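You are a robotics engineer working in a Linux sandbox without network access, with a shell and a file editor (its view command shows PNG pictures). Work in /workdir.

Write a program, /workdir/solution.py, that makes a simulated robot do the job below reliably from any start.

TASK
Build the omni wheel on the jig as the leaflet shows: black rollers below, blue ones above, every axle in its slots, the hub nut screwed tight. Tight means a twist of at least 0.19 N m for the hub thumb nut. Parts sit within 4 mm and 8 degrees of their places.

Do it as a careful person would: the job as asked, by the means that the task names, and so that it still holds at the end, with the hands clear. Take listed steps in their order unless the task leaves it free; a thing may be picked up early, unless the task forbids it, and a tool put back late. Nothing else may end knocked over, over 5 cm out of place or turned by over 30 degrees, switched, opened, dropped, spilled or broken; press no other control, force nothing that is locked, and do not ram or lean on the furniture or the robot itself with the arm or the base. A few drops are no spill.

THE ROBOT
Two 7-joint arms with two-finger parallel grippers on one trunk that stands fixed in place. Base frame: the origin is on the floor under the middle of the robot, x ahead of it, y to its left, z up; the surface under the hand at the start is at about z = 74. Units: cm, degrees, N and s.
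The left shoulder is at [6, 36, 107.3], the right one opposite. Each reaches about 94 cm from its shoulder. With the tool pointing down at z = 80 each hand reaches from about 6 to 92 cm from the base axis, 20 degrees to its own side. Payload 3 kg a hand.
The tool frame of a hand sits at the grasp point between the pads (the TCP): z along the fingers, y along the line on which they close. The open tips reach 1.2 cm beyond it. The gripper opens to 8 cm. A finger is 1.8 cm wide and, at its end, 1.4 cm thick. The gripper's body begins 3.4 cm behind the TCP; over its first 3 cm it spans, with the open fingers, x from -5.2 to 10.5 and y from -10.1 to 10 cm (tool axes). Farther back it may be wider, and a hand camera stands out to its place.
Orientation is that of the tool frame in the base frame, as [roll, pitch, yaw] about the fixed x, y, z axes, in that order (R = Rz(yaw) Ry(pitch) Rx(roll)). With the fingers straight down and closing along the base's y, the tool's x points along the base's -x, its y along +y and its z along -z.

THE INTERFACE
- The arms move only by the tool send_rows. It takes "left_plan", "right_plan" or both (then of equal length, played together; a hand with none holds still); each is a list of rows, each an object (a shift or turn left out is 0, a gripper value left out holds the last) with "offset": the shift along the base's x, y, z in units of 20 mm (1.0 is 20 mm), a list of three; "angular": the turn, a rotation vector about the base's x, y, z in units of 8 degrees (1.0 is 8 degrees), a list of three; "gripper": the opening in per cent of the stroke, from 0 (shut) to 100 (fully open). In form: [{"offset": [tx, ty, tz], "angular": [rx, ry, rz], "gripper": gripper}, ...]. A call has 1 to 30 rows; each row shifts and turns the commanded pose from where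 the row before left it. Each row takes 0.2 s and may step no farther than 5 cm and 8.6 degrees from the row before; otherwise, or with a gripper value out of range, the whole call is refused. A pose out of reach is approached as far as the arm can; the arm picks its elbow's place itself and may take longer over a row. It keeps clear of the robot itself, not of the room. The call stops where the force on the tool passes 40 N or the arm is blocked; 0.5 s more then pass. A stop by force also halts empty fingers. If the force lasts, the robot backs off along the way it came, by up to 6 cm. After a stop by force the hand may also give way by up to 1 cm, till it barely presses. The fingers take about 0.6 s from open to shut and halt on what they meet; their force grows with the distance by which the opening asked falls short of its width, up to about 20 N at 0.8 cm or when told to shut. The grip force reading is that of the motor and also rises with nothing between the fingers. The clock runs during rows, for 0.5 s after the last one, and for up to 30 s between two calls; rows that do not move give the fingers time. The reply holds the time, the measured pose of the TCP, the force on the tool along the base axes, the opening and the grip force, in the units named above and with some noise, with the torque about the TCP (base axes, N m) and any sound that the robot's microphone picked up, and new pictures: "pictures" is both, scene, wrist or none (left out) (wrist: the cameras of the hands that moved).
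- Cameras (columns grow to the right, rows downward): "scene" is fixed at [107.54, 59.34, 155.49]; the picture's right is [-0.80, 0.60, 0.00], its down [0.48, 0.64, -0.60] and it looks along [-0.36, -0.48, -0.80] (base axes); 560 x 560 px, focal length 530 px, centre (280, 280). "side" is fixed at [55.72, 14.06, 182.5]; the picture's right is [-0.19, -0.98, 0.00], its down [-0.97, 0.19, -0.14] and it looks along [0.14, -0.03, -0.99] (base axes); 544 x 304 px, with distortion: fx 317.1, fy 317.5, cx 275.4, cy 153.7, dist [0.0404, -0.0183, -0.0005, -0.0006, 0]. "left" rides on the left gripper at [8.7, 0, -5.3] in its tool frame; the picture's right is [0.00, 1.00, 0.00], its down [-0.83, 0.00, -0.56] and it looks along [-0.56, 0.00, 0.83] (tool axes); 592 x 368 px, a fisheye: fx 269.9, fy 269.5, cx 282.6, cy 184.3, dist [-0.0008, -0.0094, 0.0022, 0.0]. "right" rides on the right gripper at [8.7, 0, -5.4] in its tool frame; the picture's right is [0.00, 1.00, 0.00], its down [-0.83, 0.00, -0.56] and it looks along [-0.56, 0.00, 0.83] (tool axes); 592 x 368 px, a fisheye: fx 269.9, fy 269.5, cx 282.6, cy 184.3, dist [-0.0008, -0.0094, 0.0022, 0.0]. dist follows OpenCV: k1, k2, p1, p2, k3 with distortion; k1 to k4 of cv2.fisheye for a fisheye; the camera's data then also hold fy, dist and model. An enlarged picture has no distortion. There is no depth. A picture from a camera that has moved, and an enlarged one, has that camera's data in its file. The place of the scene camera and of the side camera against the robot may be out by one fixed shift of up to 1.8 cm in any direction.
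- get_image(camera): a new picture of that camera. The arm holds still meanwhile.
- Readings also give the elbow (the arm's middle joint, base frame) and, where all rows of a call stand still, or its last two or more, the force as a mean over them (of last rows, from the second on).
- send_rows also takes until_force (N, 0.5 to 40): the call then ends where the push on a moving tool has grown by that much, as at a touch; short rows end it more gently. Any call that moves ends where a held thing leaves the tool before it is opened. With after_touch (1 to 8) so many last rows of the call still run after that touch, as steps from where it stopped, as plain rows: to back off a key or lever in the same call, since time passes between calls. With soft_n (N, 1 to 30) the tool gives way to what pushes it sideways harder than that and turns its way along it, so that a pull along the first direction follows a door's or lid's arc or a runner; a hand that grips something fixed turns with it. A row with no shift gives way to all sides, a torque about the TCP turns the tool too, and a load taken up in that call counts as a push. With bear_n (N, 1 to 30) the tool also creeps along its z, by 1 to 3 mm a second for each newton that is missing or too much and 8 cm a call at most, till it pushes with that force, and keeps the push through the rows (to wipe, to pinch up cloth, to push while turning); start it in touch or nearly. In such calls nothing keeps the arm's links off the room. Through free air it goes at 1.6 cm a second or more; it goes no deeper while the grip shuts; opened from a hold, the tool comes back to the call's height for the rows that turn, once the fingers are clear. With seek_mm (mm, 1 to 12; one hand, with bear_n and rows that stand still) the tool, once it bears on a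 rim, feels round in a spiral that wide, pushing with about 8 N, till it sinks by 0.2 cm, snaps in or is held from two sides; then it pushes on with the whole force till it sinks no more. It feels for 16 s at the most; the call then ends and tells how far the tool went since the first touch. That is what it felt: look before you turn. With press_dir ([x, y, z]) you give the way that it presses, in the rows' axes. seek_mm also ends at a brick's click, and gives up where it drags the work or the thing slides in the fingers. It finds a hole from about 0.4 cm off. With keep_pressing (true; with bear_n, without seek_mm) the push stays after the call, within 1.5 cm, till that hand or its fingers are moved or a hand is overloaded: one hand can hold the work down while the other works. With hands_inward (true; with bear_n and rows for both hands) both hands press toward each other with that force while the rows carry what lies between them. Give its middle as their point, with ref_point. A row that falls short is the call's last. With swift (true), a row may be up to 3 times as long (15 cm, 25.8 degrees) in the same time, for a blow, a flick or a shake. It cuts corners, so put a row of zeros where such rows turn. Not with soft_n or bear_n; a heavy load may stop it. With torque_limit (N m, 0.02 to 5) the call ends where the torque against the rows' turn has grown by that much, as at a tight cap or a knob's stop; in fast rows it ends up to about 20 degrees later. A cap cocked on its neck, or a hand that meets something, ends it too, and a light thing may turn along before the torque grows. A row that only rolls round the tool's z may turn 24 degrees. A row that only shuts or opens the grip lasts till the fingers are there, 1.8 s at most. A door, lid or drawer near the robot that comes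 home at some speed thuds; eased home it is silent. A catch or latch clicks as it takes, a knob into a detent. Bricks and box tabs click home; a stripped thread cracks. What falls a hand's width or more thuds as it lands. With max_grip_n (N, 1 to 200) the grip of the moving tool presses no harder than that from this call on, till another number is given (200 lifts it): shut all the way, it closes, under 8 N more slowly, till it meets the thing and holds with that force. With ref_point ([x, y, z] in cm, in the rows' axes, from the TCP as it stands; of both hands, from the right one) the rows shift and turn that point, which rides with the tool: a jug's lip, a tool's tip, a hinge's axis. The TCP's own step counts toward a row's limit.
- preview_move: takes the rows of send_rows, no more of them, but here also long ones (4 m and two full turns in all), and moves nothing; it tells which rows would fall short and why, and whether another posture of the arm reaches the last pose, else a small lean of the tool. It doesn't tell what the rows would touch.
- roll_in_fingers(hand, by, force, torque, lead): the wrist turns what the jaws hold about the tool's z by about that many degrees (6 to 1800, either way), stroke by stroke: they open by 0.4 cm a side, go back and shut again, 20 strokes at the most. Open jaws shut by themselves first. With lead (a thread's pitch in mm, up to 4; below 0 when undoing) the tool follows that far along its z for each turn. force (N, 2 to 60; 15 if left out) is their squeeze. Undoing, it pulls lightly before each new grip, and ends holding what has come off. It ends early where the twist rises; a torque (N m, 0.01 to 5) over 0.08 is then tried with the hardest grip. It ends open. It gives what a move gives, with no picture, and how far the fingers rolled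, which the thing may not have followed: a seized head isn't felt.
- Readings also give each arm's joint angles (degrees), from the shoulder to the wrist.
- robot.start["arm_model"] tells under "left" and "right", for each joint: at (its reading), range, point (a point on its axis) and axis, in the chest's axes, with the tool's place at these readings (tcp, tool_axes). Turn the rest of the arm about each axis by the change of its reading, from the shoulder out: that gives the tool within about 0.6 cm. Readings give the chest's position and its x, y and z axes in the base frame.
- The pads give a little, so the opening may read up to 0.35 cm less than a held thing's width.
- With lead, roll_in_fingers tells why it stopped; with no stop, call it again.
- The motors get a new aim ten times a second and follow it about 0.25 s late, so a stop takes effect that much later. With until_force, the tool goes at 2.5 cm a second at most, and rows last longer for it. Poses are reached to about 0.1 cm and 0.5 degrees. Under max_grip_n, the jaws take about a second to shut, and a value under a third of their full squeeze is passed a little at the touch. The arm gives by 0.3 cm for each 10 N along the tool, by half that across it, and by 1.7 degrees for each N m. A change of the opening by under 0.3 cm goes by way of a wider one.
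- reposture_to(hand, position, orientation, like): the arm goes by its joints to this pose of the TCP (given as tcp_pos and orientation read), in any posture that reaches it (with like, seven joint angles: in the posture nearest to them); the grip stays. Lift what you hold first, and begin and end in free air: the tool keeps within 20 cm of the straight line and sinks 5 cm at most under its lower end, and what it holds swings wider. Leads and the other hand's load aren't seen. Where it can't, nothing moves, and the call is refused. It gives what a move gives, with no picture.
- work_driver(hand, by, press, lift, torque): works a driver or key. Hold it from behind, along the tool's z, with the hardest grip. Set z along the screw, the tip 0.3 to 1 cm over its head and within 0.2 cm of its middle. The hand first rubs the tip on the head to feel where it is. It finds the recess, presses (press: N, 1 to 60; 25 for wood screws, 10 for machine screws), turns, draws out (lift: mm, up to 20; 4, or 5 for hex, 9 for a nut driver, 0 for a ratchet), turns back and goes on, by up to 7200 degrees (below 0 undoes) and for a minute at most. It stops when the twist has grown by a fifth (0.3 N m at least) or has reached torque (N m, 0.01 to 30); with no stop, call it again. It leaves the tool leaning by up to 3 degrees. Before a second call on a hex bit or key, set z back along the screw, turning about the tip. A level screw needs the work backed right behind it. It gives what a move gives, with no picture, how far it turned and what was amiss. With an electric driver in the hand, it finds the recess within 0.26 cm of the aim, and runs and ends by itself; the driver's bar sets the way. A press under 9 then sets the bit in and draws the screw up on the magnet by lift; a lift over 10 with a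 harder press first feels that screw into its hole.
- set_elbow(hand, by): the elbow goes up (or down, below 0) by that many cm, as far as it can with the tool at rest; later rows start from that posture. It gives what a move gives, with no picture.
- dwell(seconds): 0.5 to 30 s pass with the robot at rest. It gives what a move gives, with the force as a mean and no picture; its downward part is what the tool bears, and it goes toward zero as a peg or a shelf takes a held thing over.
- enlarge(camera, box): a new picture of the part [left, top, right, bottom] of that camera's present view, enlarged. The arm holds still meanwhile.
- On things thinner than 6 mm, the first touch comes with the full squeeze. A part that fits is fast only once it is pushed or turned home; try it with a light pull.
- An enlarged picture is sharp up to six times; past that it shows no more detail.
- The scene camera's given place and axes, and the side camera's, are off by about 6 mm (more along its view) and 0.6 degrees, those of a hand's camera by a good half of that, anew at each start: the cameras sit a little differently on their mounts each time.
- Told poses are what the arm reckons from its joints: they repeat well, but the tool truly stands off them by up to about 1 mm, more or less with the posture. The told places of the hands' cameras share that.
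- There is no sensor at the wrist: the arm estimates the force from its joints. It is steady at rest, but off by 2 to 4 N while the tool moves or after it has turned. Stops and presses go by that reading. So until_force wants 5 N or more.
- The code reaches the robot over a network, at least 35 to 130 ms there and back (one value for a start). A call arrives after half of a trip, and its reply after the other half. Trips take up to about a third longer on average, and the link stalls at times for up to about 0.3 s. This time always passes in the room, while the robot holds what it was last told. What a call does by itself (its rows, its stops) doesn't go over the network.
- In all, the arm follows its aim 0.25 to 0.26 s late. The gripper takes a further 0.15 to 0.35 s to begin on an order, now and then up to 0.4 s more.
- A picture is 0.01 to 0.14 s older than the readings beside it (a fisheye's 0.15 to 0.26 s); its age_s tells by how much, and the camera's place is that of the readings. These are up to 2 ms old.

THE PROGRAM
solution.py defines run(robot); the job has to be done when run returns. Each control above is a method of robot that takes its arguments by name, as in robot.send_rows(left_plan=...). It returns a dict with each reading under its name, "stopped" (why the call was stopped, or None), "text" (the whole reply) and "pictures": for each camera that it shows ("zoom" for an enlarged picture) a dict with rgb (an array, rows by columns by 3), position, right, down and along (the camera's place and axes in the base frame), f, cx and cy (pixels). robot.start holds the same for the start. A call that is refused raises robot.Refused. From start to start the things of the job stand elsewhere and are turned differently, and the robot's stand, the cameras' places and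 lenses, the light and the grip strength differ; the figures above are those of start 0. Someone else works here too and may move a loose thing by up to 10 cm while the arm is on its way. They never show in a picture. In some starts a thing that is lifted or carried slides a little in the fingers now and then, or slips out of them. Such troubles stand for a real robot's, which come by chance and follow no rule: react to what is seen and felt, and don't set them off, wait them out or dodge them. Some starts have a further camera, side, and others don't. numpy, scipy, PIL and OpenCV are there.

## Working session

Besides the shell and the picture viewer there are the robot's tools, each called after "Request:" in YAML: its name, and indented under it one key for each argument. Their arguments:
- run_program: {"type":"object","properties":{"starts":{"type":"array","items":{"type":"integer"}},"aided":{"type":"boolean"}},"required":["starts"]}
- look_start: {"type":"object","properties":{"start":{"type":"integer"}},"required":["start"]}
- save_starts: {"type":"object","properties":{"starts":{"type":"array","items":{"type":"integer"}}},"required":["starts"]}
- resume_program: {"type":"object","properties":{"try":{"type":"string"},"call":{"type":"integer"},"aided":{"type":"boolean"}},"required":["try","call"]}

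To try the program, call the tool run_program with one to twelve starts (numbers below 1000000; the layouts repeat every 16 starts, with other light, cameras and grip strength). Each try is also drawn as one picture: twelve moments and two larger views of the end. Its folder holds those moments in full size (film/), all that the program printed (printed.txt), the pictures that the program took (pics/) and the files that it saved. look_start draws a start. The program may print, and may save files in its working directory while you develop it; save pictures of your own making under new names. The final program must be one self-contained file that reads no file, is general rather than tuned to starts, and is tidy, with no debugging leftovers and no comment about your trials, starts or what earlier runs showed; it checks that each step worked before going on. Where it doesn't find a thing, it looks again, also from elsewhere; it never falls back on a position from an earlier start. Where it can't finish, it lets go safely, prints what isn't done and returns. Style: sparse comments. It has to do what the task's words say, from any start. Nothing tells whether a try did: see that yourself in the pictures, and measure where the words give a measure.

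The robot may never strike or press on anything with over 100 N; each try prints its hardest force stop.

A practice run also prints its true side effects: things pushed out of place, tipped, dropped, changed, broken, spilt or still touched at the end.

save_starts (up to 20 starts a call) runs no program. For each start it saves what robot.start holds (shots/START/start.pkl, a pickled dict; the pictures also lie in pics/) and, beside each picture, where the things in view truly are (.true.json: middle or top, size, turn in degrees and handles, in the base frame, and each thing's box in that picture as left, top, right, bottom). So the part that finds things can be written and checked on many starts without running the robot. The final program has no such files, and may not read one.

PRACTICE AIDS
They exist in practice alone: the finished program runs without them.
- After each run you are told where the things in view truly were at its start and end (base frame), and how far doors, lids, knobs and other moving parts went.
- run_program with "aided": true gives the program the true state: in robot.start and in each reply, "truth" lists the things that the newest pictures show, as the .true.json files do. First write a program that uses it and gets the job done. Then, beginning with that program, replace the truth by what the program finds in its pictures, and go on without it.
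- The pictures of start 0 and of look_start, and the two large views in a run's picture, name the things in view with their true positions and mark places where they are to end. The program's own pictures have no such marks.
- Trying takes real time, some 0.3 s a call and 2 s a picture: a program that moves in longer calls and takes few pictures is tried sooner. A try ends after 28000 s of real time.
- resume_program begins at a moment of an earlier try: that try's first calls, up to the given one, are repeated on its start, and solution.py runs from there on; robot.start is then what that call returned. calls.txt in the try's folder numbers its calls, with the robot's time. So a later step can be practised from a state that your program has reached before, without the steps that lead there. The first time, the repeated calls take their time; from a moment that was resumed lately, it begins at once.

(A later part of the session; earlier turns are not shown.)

```bash
cd /workdir && ls && md5sum solution.py good_026.py && wc -l src/*.py && cat src/d_plans.py
```

```text
base.py
build.py
cam.py
core.py
d2.py
d3.py
d4.py
dev
dims.py
dl.py
dry.py
dv.py
ed.py
ev.sh
ex1.py
good_026.py
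hs.py
lay.py
layouts.pkl
lg.sh
mklay.py
mont.py
o1.py
off.py
pics
rnd.py
runs
shots
snaps.pkl
solution.py
src
src_old
start0
sweep.pkl
sweep.py
sweep0.pkl
t.py
t2.py
t_cal.py
t_dims.py
t_dims2.py
t_find.py
t_hand.py
t_plan.py
t_plan2.py
t_rack.py
t_white.py
tr.sh
v
a6cdd6c4567d00942147b0744ebf1310  solution.py
a6cdd6c4567d00942147b0744ebf1310  good_026.py
  302 src/a_geometry.py
  338 src/b_vision.py
  143 src/c_arms.py
  109 src/d_plans.py
  124 src/e_bench.py
  566 src/f_job.py
 1582 total

# ---------------------------------------------------------------- grasps and clearance

Grip = collections.namedtuple("Grip", "pose shut wide cost")
Plan = collections.namedtuple("Plan", "cost arm grip take put")
MARGINS = np.array([.1] * 6 + [.25, .25, .4, .6, .6, .8])
NOTHING = np.zeros((0, 3))


def grips(places, yaw, leans, shut, wide, cost=0):
    """Tool poses in a part's frame. The fingers lean about the line on which they close."""
    return [Grip(spin(yaw) @ rigid(place, (0, lean, 0)) @ DOWN, shut, wide, cost + abs(lean) / 10)
            for place in places for lean in leans]


LEANS = 0, 10, -10, 20, -20, 30, 40, 48
GRIPS = {
    HUB: (grips([(0, 0, 6)], 30, LEANS, 2.4, 4)
          + grips([(0, 0, 7.4)], 30, LEANS, 2.4, 4, .4)
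          + grips([(0, 0, 7.7)], 30, LEANS, 2.4, 4, .8)
          + grips([(-.4, 0, 6), (-.7, 0, 6.3)], 0, (-47, -50, -53, -56), 2.6, 4.2, 3)
          + grips([(0, 0, 4.5)], 0, (-103, 103), 2.6, 4.2, 3)),
    RED: grips([(4.4, 0, 1.6), (-4.4, 0, 1.6)], 30, LEANS, 1.2, 2.3),
    WHITE: (grips([(4.4, 0, 2.3), (-4.4, 0, 2.3)], 0, LEANS, 1.2, 2.3)
            + grips([(4.4, 0, 2.8), (-4.4, 0, 2.8)], 0, LEANS, 1.2, 2.3, 1)
            + grips([(4.2, 0, 3.05), (-4.2, 0, 3.05)], 0, LEANS, 1.2, 2.3, 5)),
    COVER: grips([(0, 0, 1.6)], 0, LEANS, 5.4, 6.8),
    NUT: grips([(0, 0, 1.7)], 0, LEANS, 4.2, 5.8),
    ROLLER: (grips([(0, 0, .3)], 0, (0,), 2.4, 3.1)
             + grips([(0, 0, .4), (.8, 0, .4), (-.8, 0, .4)], 0, (0, 20, -20, 40, -40), 2.3, 3.1, 11)
             + grips([(0, 0, .4)], 90, (0,), 5.2, 6.2, 12)
             + grips([(0, 0, .9)], 0, (0,), 2.4, 3, 13)
             + grips([(0, 0, 1.55)], 90, (0,), 3.8, 4.7, 14)),
}


def twins(shape, pose):
    """The poses in which the shape looks as it does in this one."""
    if shape is ROLLER:
        pose = pose @ rigid(turn=(np.degrees(np.arctan2(-pose[2, 1], pose[2, 2])), 0, 0))
        return [pose @ spin(yaw) @ rigid(turn=(roll, 0, 0)) for yaw in (0, 180) for roll in range(-32, 33, 4)]
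    return [pose @ spin(yaw) for yaw in range(0, 360, 15 if shape is NUT else shape.period)]


def backed(tool, distance):
    return tool @ up(-distance)


def room(tool, width, points):
    """How far the gripper stays outside its margins from the table and the points."""
    boxes = gripper_boxes(width)
    rise = tool[2, :3]
    lowest = tool[2, 3] + np.minimum(boxes[:, 0] * rise, boxes[:, 1] * rise).sum(1)
    least = (lowest - TABLE - MARGINS).min()
    local = apply(inv(tool), points)
    near = (abs(local) < (13, 12, 26)).all(1)
    local, height = local[near], points[near, 2]
    for (low, high), bottom, margin in zip(boxes, lowest, MARGINS):
        close = local[height > bottom - 2]
        if len(close):
            gap = np.maximum(low - close, close - high)
            least = min(least, (norm(np.maximum(gap, 0), axis=1) + np.minimum(gap.max(1), 0)).min() - margin)
    return least


def strain(arm, tool):
    """How awkward a pose is for the arm."""
    if not arm.reaches(tool) or tilt_of(tool @ DOWN) > 62:
        return np.inf
    roll = abs(arm.attitude(tool)[5])
    return tilt_of(tool @ DOWN) / 20 + max(2 - arm.slack(tool), 0) + roll / 300 + max(roll - 120, 0) / 30


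def fits(tool, width, points, least=0):
    """Whether there is room to come to the pose along the fingers and to leave it upward."""
    return all(room(at, width, points) > least for at in (tool, backed(tool, 1.5), backed(tool, 4), up(2) @ tool))


def span(arm, tool, width, point, points):
    """How far the tool can go round the upright line through the point, clockwise and the other way."""
    def free(angle):
        turned = about(point, angle) @ tool
        return arm.reaches(turned) and room(turned, width, points) > 0

    return [way * len(list(itertools.takewhile(free, way * np.arange(1, 30)))) for way in (-10, 10)]


def easiest(arm, grip, poses, points, limit=np.inf):
    """Of the poses that a part may be taken as having, the one where this grip suits best. A narrow fit costs more."""
    strains = [strain(arm, pose @ grip.pose) for pose in poses]
    options = [(cost + more, k, least) for k, cost in enumerate(strains) for more, least in ((0, 0), (6, -.2))]
    for cost, k, least in sorted(option for option in options if option[0] < limit):
        if fits(poses[k] @ grip.pose, grip.wide, points, least):
            return cost, poses[k]
    return np.inf, None


def best_plan(arms, shape, start, seats, points, limit, load=NOTHING):
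    """The arm and grip that take a part, with its load, to one of the seats most easily and below the limit."""
    best, near = Plan(limit, None, None, None, None), np.vstack([points, load])
    takes, puts = twins(shape, start), [twin for seat in seats for twin in twins(shape, seat)]
    for grip, arm in itertools.product(sorted(GRIPS[shape], key=lambda grip: grip.cost), arms):
        if grip.cost < best.cost:
            first, take = easiest(arm, grip, takes, near, best.cost - grip.cost)
            if take is not None:
                second, put = easiest(arm, grip, puts, points, best.cost - grip.cost - first)
                if put is not None:
                    best = Plan(grip.cost + first + second, arm, grip, take, put)
    return best if best.arm else None
```

```bash
cd /workdir && cat src/f_job.py
```

```text
# ---------------------------------------------------------------- the job

Step = collections.namedtuple("Step", "parts base seats")

# How high over its seat a part stands when the tight fit begins, and from how high it may be let go.
FITS = {HUB: (1.6, .25), RED: (5.3, .25), WHITE: (3.9, .25), COVER: (1.4, .25), ROLLER: (1.4, .5)}
HEIGHTS = {JIG: 0, HUB: 1.5, RED: 3.6, WHITE: 5, COVER: 7.5}
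LOWER_SEATS = [spin(60 * k) @ rigid((6.4, 0, .95), (0, 0, 90)) for k in range(6)]
UPPER_SEATS = [spin(60 * k + 30) @ rigid((6.4, 0, 2.05), (0, 0, 90)) for k in range(6)]
HUB_SEAT = up(1.5) @ spin(30)
EASY = 5.5
PITCH, TWIST, TIGHT = .15, .45, .3
DRAG = .3  # what the joints' friction adds to the torque reading in a turn


def offset(thing, seat):
    """How far the thing is from the seat: sideways, upward and in degrees."""
    error = inv(seat) @ thing.pose
    angle = np.degrees(np.arccos(min(abs(error[0, 0]), 1))) if thing.shape is ROLLER else tilt_of(error)
    shift = thing.pose[:3, 3] - seat[:3, 3]
    return norm(shift[:2]), shift[2], angle


def sits(thing, seat, slack=1):
    sideways, rise, angle = offset(thing, seat)
    return sideways < .35 * slack and -1.5 < rise < .25 * slack and angle < 4.5 * slack


def swept(start, tool):
    """How far the tool has gone round clockwise."""
    return wrap(yaw_of(start @ inv(tool)) - 170) + 170


def snapped(thing, seat):
    """The seat as the thing that sits in it takes it up."""
    return seat if thing.shape is ROLLER else up(seat[2, 3]) @ spin(yaw_of(thing.local))


class Job(Bench):
    def __init__(self, robot):
        super().__init__(robot)
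        self.jig, self.hub = Thing("jig", JIG, "grey"), Thing("hub", HUB, "pale")
        self.red, self.white = Thing("red plate", RED, "red"), Thing("white plate", WHITE, "pale")
        self.cover, self.nut = Thing("cover", COVER, "yellow"), Thing("nut", NUT, "black")
        self.racks = [Thing(colour + " rollers' rack", FULL_RACK, colour) for colour in ("black", "blue")]
        self.rollers = [[Thing(rack.colour + " roller", ROLLER, rack.colour, seat, rack) for seat in RACK_SEATS]
                        for rack in self.racks]
        self.steps = [
            Step([self.hub], self.jig, [HUB_SEAT]), Step([self.red], self.hub, [up(2.1)]),
            Step(self.rollers[0], self.red, LOWER_SEATS), Step([self.white], self.red, [up(1.4)]),
            Step(self.rollers[1], self.white, UPPER_SEATS), Step([self.cover], self.white, [up(2.5)]),
            Step([self.nut], self.cover, [up(2.7)])]

    # ------------------------------------------------------------ getting to know the bench

    def survey(self):
        wanted, views = [self.red, self.cover, self.racks[1], self.jig, self.racks[0], self.white, self.hub, self.nut], []
        for x, height in ((62, 100), (68, 104), (58, 96)):
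            views += self.overview(x, height)
            self.floor = Floor(views)
            for thing in wanted:
                if thing not in self.things and find(views, thing, self.things, self.floor) > .45:
                    thing.pose = level(thing.pose)
                    self.things.append(thing)
            missing = [thing for thing in wanted if thing not in self.things]
            if not missing:
                break
        else:
            raise Trouble("the %s wasn't found" % missing[0].name)
        self.clutter = self.floor.clutter(views, self.things)
        for arm in self.arms[::-1]:
            racks = sorted(self.racks, key=lambda rack: norm(rack.centre() - arm.shoulder))
            if not any(self.calibrate(arm, rack) > FAIR for rack in racks):
                raise Trouble("the %s camera's pictures don't agree" % arm.name)
        for view in views:
            view.eye = view.told @ view.arm.mount
        for thing in (self.red, self.cover, self.jig, self.white, self.hub, self.nut):
            view = max(views, key=lambda view: len(view.edges(thing, self.things)[0]) * view.scale(thing.centre()))
            self.locate(view, thing, *ON_TABLE)
            thing.pose = level(thing.pose)
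        self.floor = Floor(views)
        self.clutter = self.floor.clutter(views, self.things)
        for rack, rollers in zip(self.racks, self.rollers):
            rack.shape = RACK
            self.things += rollers
        self.read_socket()

    def read_socket(self):
        """The jig's foot is square, so only a close look tells how its hexagon is turned."""
        votes = np.zeros(2)
        for roll in (0, 50, -50):
            view, = self.look_round(self.jig.centre(), 7, [roll])
            self.locate(view, self.jig, *ON_TABLE)
            votes += [edge_match([view], Thing("socket", SOCKET, "grey", self.jig.pose @ spin(yaw)), []) for yaw in (0, 90)]
            if np.ptp(votes) > .15:
                break
        self.jig.pose = level(self.jig.pose @ spin(90 * votes.argmax()))

    # ------------------------------------------------------------ handling a part

    def take(self, thing, plan):
        """Picks the thing up. Returns False if a close look calls for another plan."""
        arm, grip = plan.arm, plan.grip
        hold = inv(thing.pose) @ plan.take @ grip.pose
        self.go(arm, backed(thing.pose @ hold, 4), grip.wide)
        if self.locate(arm.look(thing.cloud()), thing, *(ASKEW if thing.stray else ON_TABLE)) < .45:
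            self.lose(thing, "isn't where it was")
        tool = thing.pose @ hold
        if norm(tool[:3, 3] - backed(arm.pose, -4)[:3, 3]) > 1 or not arm.reaches(tool, .5):
            return False
        arm.move(backed(tool, 2.6), step=1.5)
        if arm.feel(tool, 12, .5):
            self.lose(thing, "can't be reached by the fingers")
        arm.grip(0)
        if abs(arm.width - grip.shut) > .5:
            self.lose(thing, "wasn't gripped")
        slide = self.way_out(thing)
        thing.rest_on(arm)
        thing.stray = False
        thing.pose = rigid(arm.pose[:3, 1] * ((arm.pose[:3, 3] - tool[:3, 3]) @ arm.pose[:3, 1])) @ thing.pose
        if self.riders(thing) and tilt_of(thing.pose) > 10:
            # A toppled wheel is righted on its foot first.
            arm.move(level(thing.pose, thing.pose[2, 3] + .3) @ inv(thing.local), step=1)
        sideways = [up(.3) @ arm.aim, rigid(slide) @ arm.aim] if slide[:2].any() else []
        arm.move(*sideways, rigid((*slide[:2], 2)) @ arm.aim, step=1)
        return True

    def forget(self, thing):
        thing.rest_on(None)
        if not self.riders(thing):
            self.things.remove(thing)

    def lose(self, thing, reason):
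        self.forget(thing)
        raise Trouble("the %s %s" % (thing.name, reason))

    def picture(self, arm, thing, base, seat):
        """A picture of the thing and its seat, in which the base is measured."""
        place = (base.pose @ seat)[:3, 3]
        base = self.jig if base is self.hub else base
        near = base.cloud()
        view = arm.look(np.vstack([thing.cloud(), near[norm(near[:, :2] - place[:2], axis=1) < 6]]))
        base.pose = level(base.pose, TABLE + HEIGHTS[base.shape])
        self.locate(view, base, *(BOLTED if base is self.jig else ON_HUB))
        return view

    def sight(self, thing, base, seat):
        """Measures the held thing and its base in one picture."""
        self.locate(self.picture(thing.on, thing, base, seat), thing, *IN_HAND)

    def over(self, thing, base, seat, height):
        """The tool pose that holds the thing so high over its seat."""
        arm = thing.on
        tool = up(height) @ level(base.pose, base.pose[2, 3]) @ seat @ inv(thing.local)
        if not arm.reaches(tool, 0) or room(tool, arm.width, self.obstacles(arm)) < -.4:
            raise Trouble("the %s has shifted in the fingers" % thing.name)
        return tool

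    def release(self, arm, width):
        arm.grip(width)
        arm.move(arm.within(backed(arm.aim, 4)), step=1.2)

    def put(self, thing, plan, base, seat):
        """Lowers the held thing into its seat and lets go."""
        arm, (entry, slack) = plan.arm, FITS[thing.shape]
        for attempt, nudge in enumerate((0, 0, .12, -.12, 0)):
            arm.move(self.over(thing, base, seat, entry + .6), step=1)
            self.sight(thing, base, seat)
            aim = seat @ rigid((nudge, 0, 0))
            arm.move(self.over(thing, base, aim, entry + .3))
            arm.feel(self.over(thing, base, aim, slack - .4), 8 + 2 * attempt + 6 * (thing is self.hub))
            self.sight(thing, base, seat)
            if offset(thing, base.pose @ seat)[1] < slack:
                break
        else:
            raise Trouble("the %s doesn't go into its seat" % thing.name)
        thing.on, thing.local = base, seat
        self.release(arm, plan.grip.wide)
        if not self.locate(self.picture(arm, thing, base, seat), thing, *IN_SEAT) or not sits(thing, base.pose @ seat):
            self.lose(thing, "isn't in its seat")
        thing.local = snapped(thing, seat)

    def set_down(self, thing, pose, width):
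        arm = thing.on
        self.go(arm, up(3) @ pose @ inv(thing.local))
        self.locate(arm.look(thing.cloud()), thing, *IN_HAND)
        arm.feel(up(-.1) @ pose @ inv(thing.local), 8, .4)
        thing.on, thing.local = None, pose
        self.release(arm, width)

    # ------------------------------------------------------------ the nut

    def start_nut(self, plan, seat):
        """Sets the nut on the tip of the thread and turns it as far as one grip allows."""
        arm, nut, cover = plan.arm, self.nut, self.cover
        low, high = span(arm, self.over(nut, cover, seat, 0), plan.grip.wide, cover.pose[:3, 3], self.obstacles(nut))
        seat = seat @ spin(high)
        self.go(arm, self.over(nut, cover, seat, 2.2))
        for height in (.6, .3):
            self.sight(nut, cover, seat)
            arm.move(self.over(nut, cover, seat, height), step=1)
        arm.feel(self.over(nut, cover, seat, -.35), 8)
        arm.turn(nut.pose[:3, 3], low - high, lead=PITCH, torque_limit=TWIST + DRAG)
        nut.rest_on(cover)
        arm.aim = arm.pose
        self.release(arm, plan.grip.wide)

    def thread_left(self, arm):
        """Measures the nut on the thread. Returns how far it stands over the cover."""
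        nut = self.nut
        view = self.picture(arm, nut, self.cover, up(1.5))
        nut.local = snapped(nut, nut.local)
        if not self.locate(view, nut, *ON_THREAD) or not sits(nut, self.cover.pose @ up(2.7), 1.5):
            self.lose(nut, "isn't on the thread")
        return nut.local[2, 3] - 1.5

    def screw(self):
        """Screws the nut down stroke by stroke, till it holds against the twist."""
        nut, points, options = self.nut, self.obstacles(self.nut), []
        for arm, grip in itertools.product(self.arms, GRIPS[NUT]):
            _, pose = easiest(arm, grip, twins(NUT, self.cover.pose @ up(1.5)), points)
            if pose is not None:
                low, high = span(arm, pose @ grip.pose, grip.wide, pose[:3, 3], points)
                options.append((grip.cost + (low - high) / 50, arm, grip, yaw_of(pose) + high, high - low))
        if not options:
            raise Trouble("the nut is out of reach")
        _, arm, grip, yaw, stroke = min(options, key=lambda option: option[0])
        self.go(arm, backed(rigid(nut.pose[:3, 3], (0, 0, yaw)) @ grip.pose, 3), grip.wide)
        firm = 0
        for _ in range(14 * 360 // max(stroke, 60)):
            near = self.thread_left(arm) < .22
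            if near and firm > 1:
                return self.release(arm, grip.wide)
            axis, start = nut.pose[:3, 3], rigid(nut.pose[:3, 3], (0, 0, yaw)) @ grip.pose
            arm.move(start, step=1)
            if firm or self.spin_nut(arm, grip.wide, stroke - 45 * near, TWIST + DRAG * (not near)) or near:
                twist = self.tighten(arm, grip.wide, min(45, stroke - swept(start, arm.aim)))
                firm = firm + 1 if twist > TIGHT else 0
            arm.turn(axis, swept(start, arm.aim))
        raise Trouble("the nut doesn't run down its thread")

    def spin_nut(self, arm, width, angle, limit):
        """One quick stroke. Returns whether the torque ended it."""
        arm.grip(0)
        if self.nut.local[2, 3] > 2.45:
            arm.follow([up(-.3) @ arm.aim])  # the thread takes only under a light push
        stopped = arm.turn(self.nut.pose[:3, 3], -angle, lead=PITCH, torque_limit=limit)
        arm.aim = arm.pose
        arm.grip(width)
        return stopped

    def tighten(self, arm, width, angle):
        """Creeps on with the nut by up to the angle. Returns the highest twist that it bore."""
        torques = [arm.torque[2]]
        arm.grip(0)
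        while 3 * len(torques) <= angle and torques[-1] - torques[0] < TWIST:
            arm.turn(self.nut.pose[:3, 3], -3, lead=PITCH)
            torques.append(arm.torque[2])
        arm.grip(width)
        return max(torques) - max(torques[0], arm.torque[2])

    def centre(self):
        """Tightening leaves the wheel at the end of its play in the jig. This turns it back by the cover."""
        cover = self.cover
        plan = best_plan(self.arms, COVER, cover.pose, [cover.pose], self.obstacles(cover), 3 * EASY)
        if plan:
            arm, hold = plan.arm, inv(cover.pose) @ plan.take @ plan.grip.pose
            self.go(arm, backed(cover.pose @ hold, 4), plan.grip.wide)
            self.thread_left(arm)
            if not arm.feel(cover.pose @ hold, 12, .5):
                arm.grip(0)
                arm.turn(cover.pose[:3, 3], -np.clip(wrap(yaw_of(inv(self.jig.pose @ HUB_SEAT) @ cover.pose), 60), -5, 0), 2)
            self.release(arm, plan.grip.wide)
            self.thread_left(arm)

    # ------------------------------------------------------------ choosing the next move

    def plan(self, things, seats):
        best = None, None
        for thing in things:
            limit = best[0].cost if best[0] else EASY * (4 if self.riders(thing) else 1 + thing.relayed)
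            plan = best_plan(self.arms, thing.shape, thing.pose, seats, self.obstacles(thing), limit, self.load(thing))
            if plan:
                best = plan, thing
        return best

    def free_spots(self, thing, radius, near):
        """Open places on the table with that much room, those near the point first."""
        spots, chosen = table_grid(1, (56, 86), (-44, 50)), []
        gaps = cKDTree(self.obstacles(thing)[:, :2]).query(spots[:, :2])[0] - radius
        for spot in spots[np.argsort(-gaps)][:max((gaps > 1).sum(), 1)]:
            if all(norm(spot - other) > 5 for other in chosen):
                chosen.append(spot)
        return sorted(chosen, key=lambda spot: norm(spot - near))

    def stopover(self, thing, stops, most):
        """The plan to the best of the stops; each is a pose and where the thing has to go from there."""
        points, load, best, limit = self.obstacles(thing), self.load(thing), None, 60
        for pose, goals in stops:
            onward = best_plan(self.arms, thing.shape, pose, goals, points, min(limit / 2, most))
            plan = onward and best_plan(self.arms, thing.shape, thing.pose, [pose], points, limit - 2 * onward.cost, load)
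            if plan:
                best, limit = plan, plan.cost + 2 * onward.cost - .5
        return best

    def relay(self, thing, seats):
        """Moves the thing to a free spot from which it can be brought to its seat."""
        shape, near = thing.shape, seats[0][:3, 3] - (10, 0, 0)
        spots = self.free_spots(thing, shape.radius, near)[:20]
        stops = [(rigid(spot, (0, 0, yaw)) @ shape.rest, seats) for spot in spots for yaw in (0, shape.period / 2)]
        plan = self.stopover(thing, stops, 2 * EASY)
        if not plan and shape is HUB:
            spots = self.free_spots(thing, LYING_HUB.radius, near)[:8]
            stops = [(rigid(spot, (0, 0, yaw)) @ LYING, [rigid(spot)]) for spot in spots for yaw in range(0, 360, 45)]
            plan = self.stopover(thing, stops, 4 * EASY)
        if not plan:
            thing.hemmed = True
            self.lose(thing, "is out of reach")
        pose = plan.put @ inv(plan.take) @ thing.pose
        if self.take(thing, plan):
            self.set_down(thing, pose, plan.grip.wide)
            thing.relayed, thing.stray = True, shape is HUB and tilt_of(pose) > 45

    def turn_wheel(self, easy, free):
        """Lifts the hub and sets it back turned, so that empty slots come to where they are easy to fill."""
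        hub, jig, options = self.hub, self.jig, []
        around, wheel = self.obstacles(hub), self.load(hub)
        for arm, grip, pose in itertools.product(self.arms, GRIPS[HUB], twins(HUB, hub.pose)):
            tool = pose @ grip.pose
            if grip.cost < 2.5 and arm.reaches(tool) and fits(tool, grip.wide, np.vstack([around, wheel])):
                low, high = span(arm, tool, grip.wide, hub.pose[:3, 3], around)
                for steps in range(-(-low // 60), high // 60 + 1):
                    left = sum(not easy[(k + steps) % 6] for k in free)
                    if left < len(free):
                        cost = 6 * left + grip.cost + abs(steps) / 2 + strain(arm, tool)
                        options.append((Plan(cost, arm, grip, pose, None), steps))
        if not options:
            raise Trouble("the wheel can't be turned")
        plan, steps = min(options, key=lambda option: option[0].cost)
        seat = HUB_SEAT @ spin(60 * round((yaw_of(hub.local) - 30) / 60))
        if self.take(hub, plan):
            jig.pose = rigid((*(hub.pose - jig.pose)[:2, 3], 0)) @ jig.pose
            self.sight(hub, jig, seat)
            plan.arm.move(self.over(hub, jig, seat, 2))
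            if plan.arm.turn(hub.pose[:3, 3], 60 * steps, 6):
                raise Trouble("the wheel was stopped as it was turned")
            self.put(hub, plan, jig, seat @ spin(60 * steps))

    def free_seats(self, step):
        taken = [part.local[:3, 3] for part in step.parts if part.on is step.base]
        return [k for k, seat in enumerate(step.seats) if all(norm(place - seat[:3, 3]) > 2 for place in taken)]

    def advance(self, step):
        """Brings one of a step's parts to a seat, or prepares for that."""
        base, seats = step.base, [step.base.pose @ seat for seat in step.seats]
        loose, free = [part for part in step.parts if part.on is not base], self.free_seats(step)
        loose = [part for part in loose if not part.hemmed] or loose
        strays = [part for part in loose if part.stray]
        plan, thing = self.plan(strays or loose, [seats[k] for k in free])
        if plan:
            seat = inv(base.pose) @ plan.put @ inv(plan.take) @ thing.pose
            if not self.take(thing, plan):
                return
            if thing is self.nut:
                return self.start_nut(plan, seat)
            self.go(plan.arm, self.over(thing, base, seat, FITS[thing.shape][0] + 2.2))
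            self.sight(thing, base, seat)
            return self.put(thing, plan, base, seat)
        for roller in loose if len(seats) > 1 and not strays else ():
            points = self.obstacles(roller, *[part for part in step.parts if part.on is base])
            easy = [best_plan(self.arms, ROLLER, roller.pose, [seat], points, EASY - 1) is not None for seat in seats]
            if any(easy):
                return self.turn_wheel(easy, free)
        self.relay((strays or loose)[0], seats)

    # ------------------------------------------------------------ setbacks

    def set_aside(self, thing):
        arm, shape = thing.on, thing.shape
        spots = self.free_spots(thing, shape.radius, thing.centre())[:8]
        poses = [twin for spot in spots for yaw in (0, shape.period / 2)
                 for twin in twins(shape, rigid(spot, (0, 0, yaw)) @ shape.rest)]
        grip = Grip(inv(thing.local), arm.width, arm.width + 1, 0)
        _, pose = easiest(arm, grip, poses, self.obstacles(thing))
        if pose is None:
            raise Trouble("no room to put the %s down" % thing.name)
        self.set_down(thing, pose, grip.wide)

    def lower_wheel(self, arm):
        """Turns the wheel, which may have slid in the fingers, square to the socket and lowers it."""
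        hub = self.hub
        self.trace_wheel([arm.look(self.top().cloud())])
        arm.turn(hub.pose[:3, 3], -wrap(yaw_of(inv(self.jig.pose @ HUB_SEAT) @ hub.pose), 60), 4)
        arm.feel(up(min(TABLE + 1.3 - hub.pose[2, 3], 0)) @ arm.aim, 10)

    def let_go(self, arm):
        """Empties the hand and backs it off."""
        for thing in [thing for thing in self.things if thing.on is arm]:
            arm.grip(0)
            if arm.width > .3 and self.riders(thing):
                self.lower_wheel(arm)
            elif arm.width > .3:
                self.set_aside(thing)
            self.forget(thing)
        if arm.hold > .3:
            arm.grip(arm.width + .9)
        if arm.pose[2, 3] < TABLE + 16:
            arm.move(arm.within(backed(arm.aim, 3)), step=1.2)

    def spot(self, views, thing):
        """Finds a lost part in the views, standing or, if it is the hub, lying."""
        best = 0, thing.pose
        for shape, inner in [(thing.shape, np.eye(4))] + [(LYING_HUB, LYING)] * (thing is self.hub):
            probe = Thing(thing.name, shape, thing.colour)
            if best[0] < .6:
                merit = find(views, probe, self.things, self.floor, True)
                best = max(best, (merit, probe.pose @ inner), key=lambda found: found[0])
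        merit, thing.pose = best
        return merit > FAIR

    def search(self, thing, step):
        """Looks for a lost part round its last place, then all over the table."""
        place = np.r_[thing.centre()[:2], TABLE + 1]
        for look in (lambda: self.look_round(place, 13), self.overview,
                     lambda: self.look_round(place, 16, (0, -110, 90)), lambda: self.overview(68, 104)):
            if self.spot(look(), thing):
                self.things.append(thing)
                if settle(self.look_round(thing.centre(), thing.shape.radius + 4), thing, self.things) > FAIR:
                    break
                self.things.remove(thing)
        else:
            raise Trouble("the %s is lost" % thing.name)
        self.clutter = self.clutter[cKDTree(thing.cloud()[:, :2]).query(self.clutter[:, :2])[0] > 1]
        thing.stray, thing.relayed = True, False
        for seat in [step.seats[k] for k in self.free_seats(step)]:
            if sits(thing, step.base.pose @ seat):
                thing.rest_on(step.base)
                thing.local, thing.stray = snapped(thing, thing.local if thing is self.nut else seat), False

    def top(self):
        """The uppermost plate on the hub, else the hub."""
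        return next((plate for plate in (self.cover, self.white, self.red) if plate.rides(self.hub)), self.hub)

    def trace_wheel(self, views):
        """Finds the hub, with all that is on it, by its uppermost plate. Returns whether it is seen."""
        hub, top = self.hub, self.top()
        expected, inner = top.local, inv(hub.pose) @ top.pose
        others = [thing for thing in self.things if thing is not top]
        toppled = [self.jig.pose @ rigid((0, 0, 2.8), (*lean, 0)) for lean in circle(30, 12)]
        best = settle(views, top, others), top.pose
        for foot in [hub.pose, self.jig.pose @ up(2.2), *toppled]:
            if best[0] < .6:
                top.pose = foot @ inner
                seek(views, top, others, foot, (.5, .5, 1, 9, 9, 30), 4)
                for _ in range(3):
                    fit(views, {top: (top.frame(), (1, 1, 1, 10, 10, 10))}, others)
                best = max(best, (edge_match(views, top, others), top.pose), key=lambda found: found[0])
        match, top.pose = best
        seen = match > .5 or find(views, top, others, self.floor, True) > FAIR
        pose, top.local = top.pose, expected
        if seen:
            hub.pose = pose @ inv(inner)
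        return seen

    def inspect(self):
        """Checks that the hub sits in the jig and which of the open slots hold a roller."""
        hub, top = self.hub, self.top()
        views = self.look_round(top.centre(), 10)
        if not self.trace_wheel(views):
            self.lose(hub, "isn't seen on the jig")
        hub.stray = not sits(hub, self.jig.pose @ HUB_SEAT, 2)
        hub.rest_on(None if hub.stray else self.jig)
        if not hub.stray:
            pose, hub.local = top.pose, snapped(hub, HUB_SEAT)
            top.pose = pose
        for step in [step for step in self.steps if step.base is top and len(step.seats) > 1]:
            seated = [roller for roller in step.parts if roller.on is top]
            others = [thing for thing in self.things if thing not in seated]
            probes = [Thing("roller", ROLLER, step.parts[0].colour, seat, top) for seat in step.seats]
            merits = [self.filled(views, probe, others) for probe in probes]
            for roller, k in zip(seated, np.argsort(merits)[::-1]):
                roller.local = step.seats[k]
                if merits[k] < FAIR:
                    self.forget(roller)

    def filled(self, views, probe, others):
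        """How surely a roller lies in the probe's seat."""
        seat = probe.pose
        fit(views, {probe: (probe.frame(), IN_SEAT[1])}, others)
        return sits(probe, seat, 1.2) * edge_match(views, probe, others) * colour_match(views, probe, others)

    def gather(self):
        for step in self.steps:
            for part in step.parts:
                if part not in self.things:
                    self.search(part, step)

    def recover(self):
        for arm in self.arms:
            self.let_go(arm)
        self.gather()
        if self.hub.on is self.jig or self.riders(self.hub):
            self.inspect()
            self.gather()

    # ------------------------------------------------------------ the whole

    def undone(self):
        return [step for step in self.steps if any(part.on is not step.base for part in step.parts)]

    def assemble(self):
        for _ in range(80):
            if not self.undone():
                self.screw()
                return self.centre()
            step = self.undone()[0]
            self.advance(step)
            if len(step.parts) > 1 and step not in self.undone():
                self.inspect()
                self.gather()
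        raise Trouble("the work doesn't get on")

    def build(self):
        self.survey()
        setbacks = collections.Counter()
        while True:
            try:
                if setbacks:
                    self.recover()
                return self.assemble()
            except Trouble as trouble:
                key = str(trouble), sum(part.on is step.base for step in self.steps for part in step.parts)
                setbacks[key] += 1
                if setbacks[key] > 4 or sum(setbacks.values()) > 30:
                    raise
                print("Setback:", trouble)

    def finish(self):
        """Leaves the hands empty and clear."""
        for arm in self.arms:
            try:
                self.let_go(arm)
            except Trouble:
                arm.hold = 0
                arm.feel(up(TABLE - arm.aim[2, 3]) @ arm.aim, 8, .5)
                self.release(arm, arm.width + 1)
                self.things = [thing for thing in self.things if not thing.rides(arm)]
            self.park(arm)
        for arm in self.arms:
            arm.move(rigid((48, 36 * arm.side, 104)) @ DOWN)


def run(robot):
    job = Job(robot)
    try:
        job.build()
        print("The wheel is built and its nut is tight.")
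    except (Trouble, robot.Refused) as trouble:
        names = [step.parts[0].name + "s" * (len(step.parts) > 1) for step in job.undone()]
        print("Stopped: %s. Not done: %s." % (trouble, ", ".join(names + ["tightening the nut"])))
    try:
        job.finish()
    except (Trouble, robot.Refused) as trouble:
        print("The hands aren't parked:", trouble)
```

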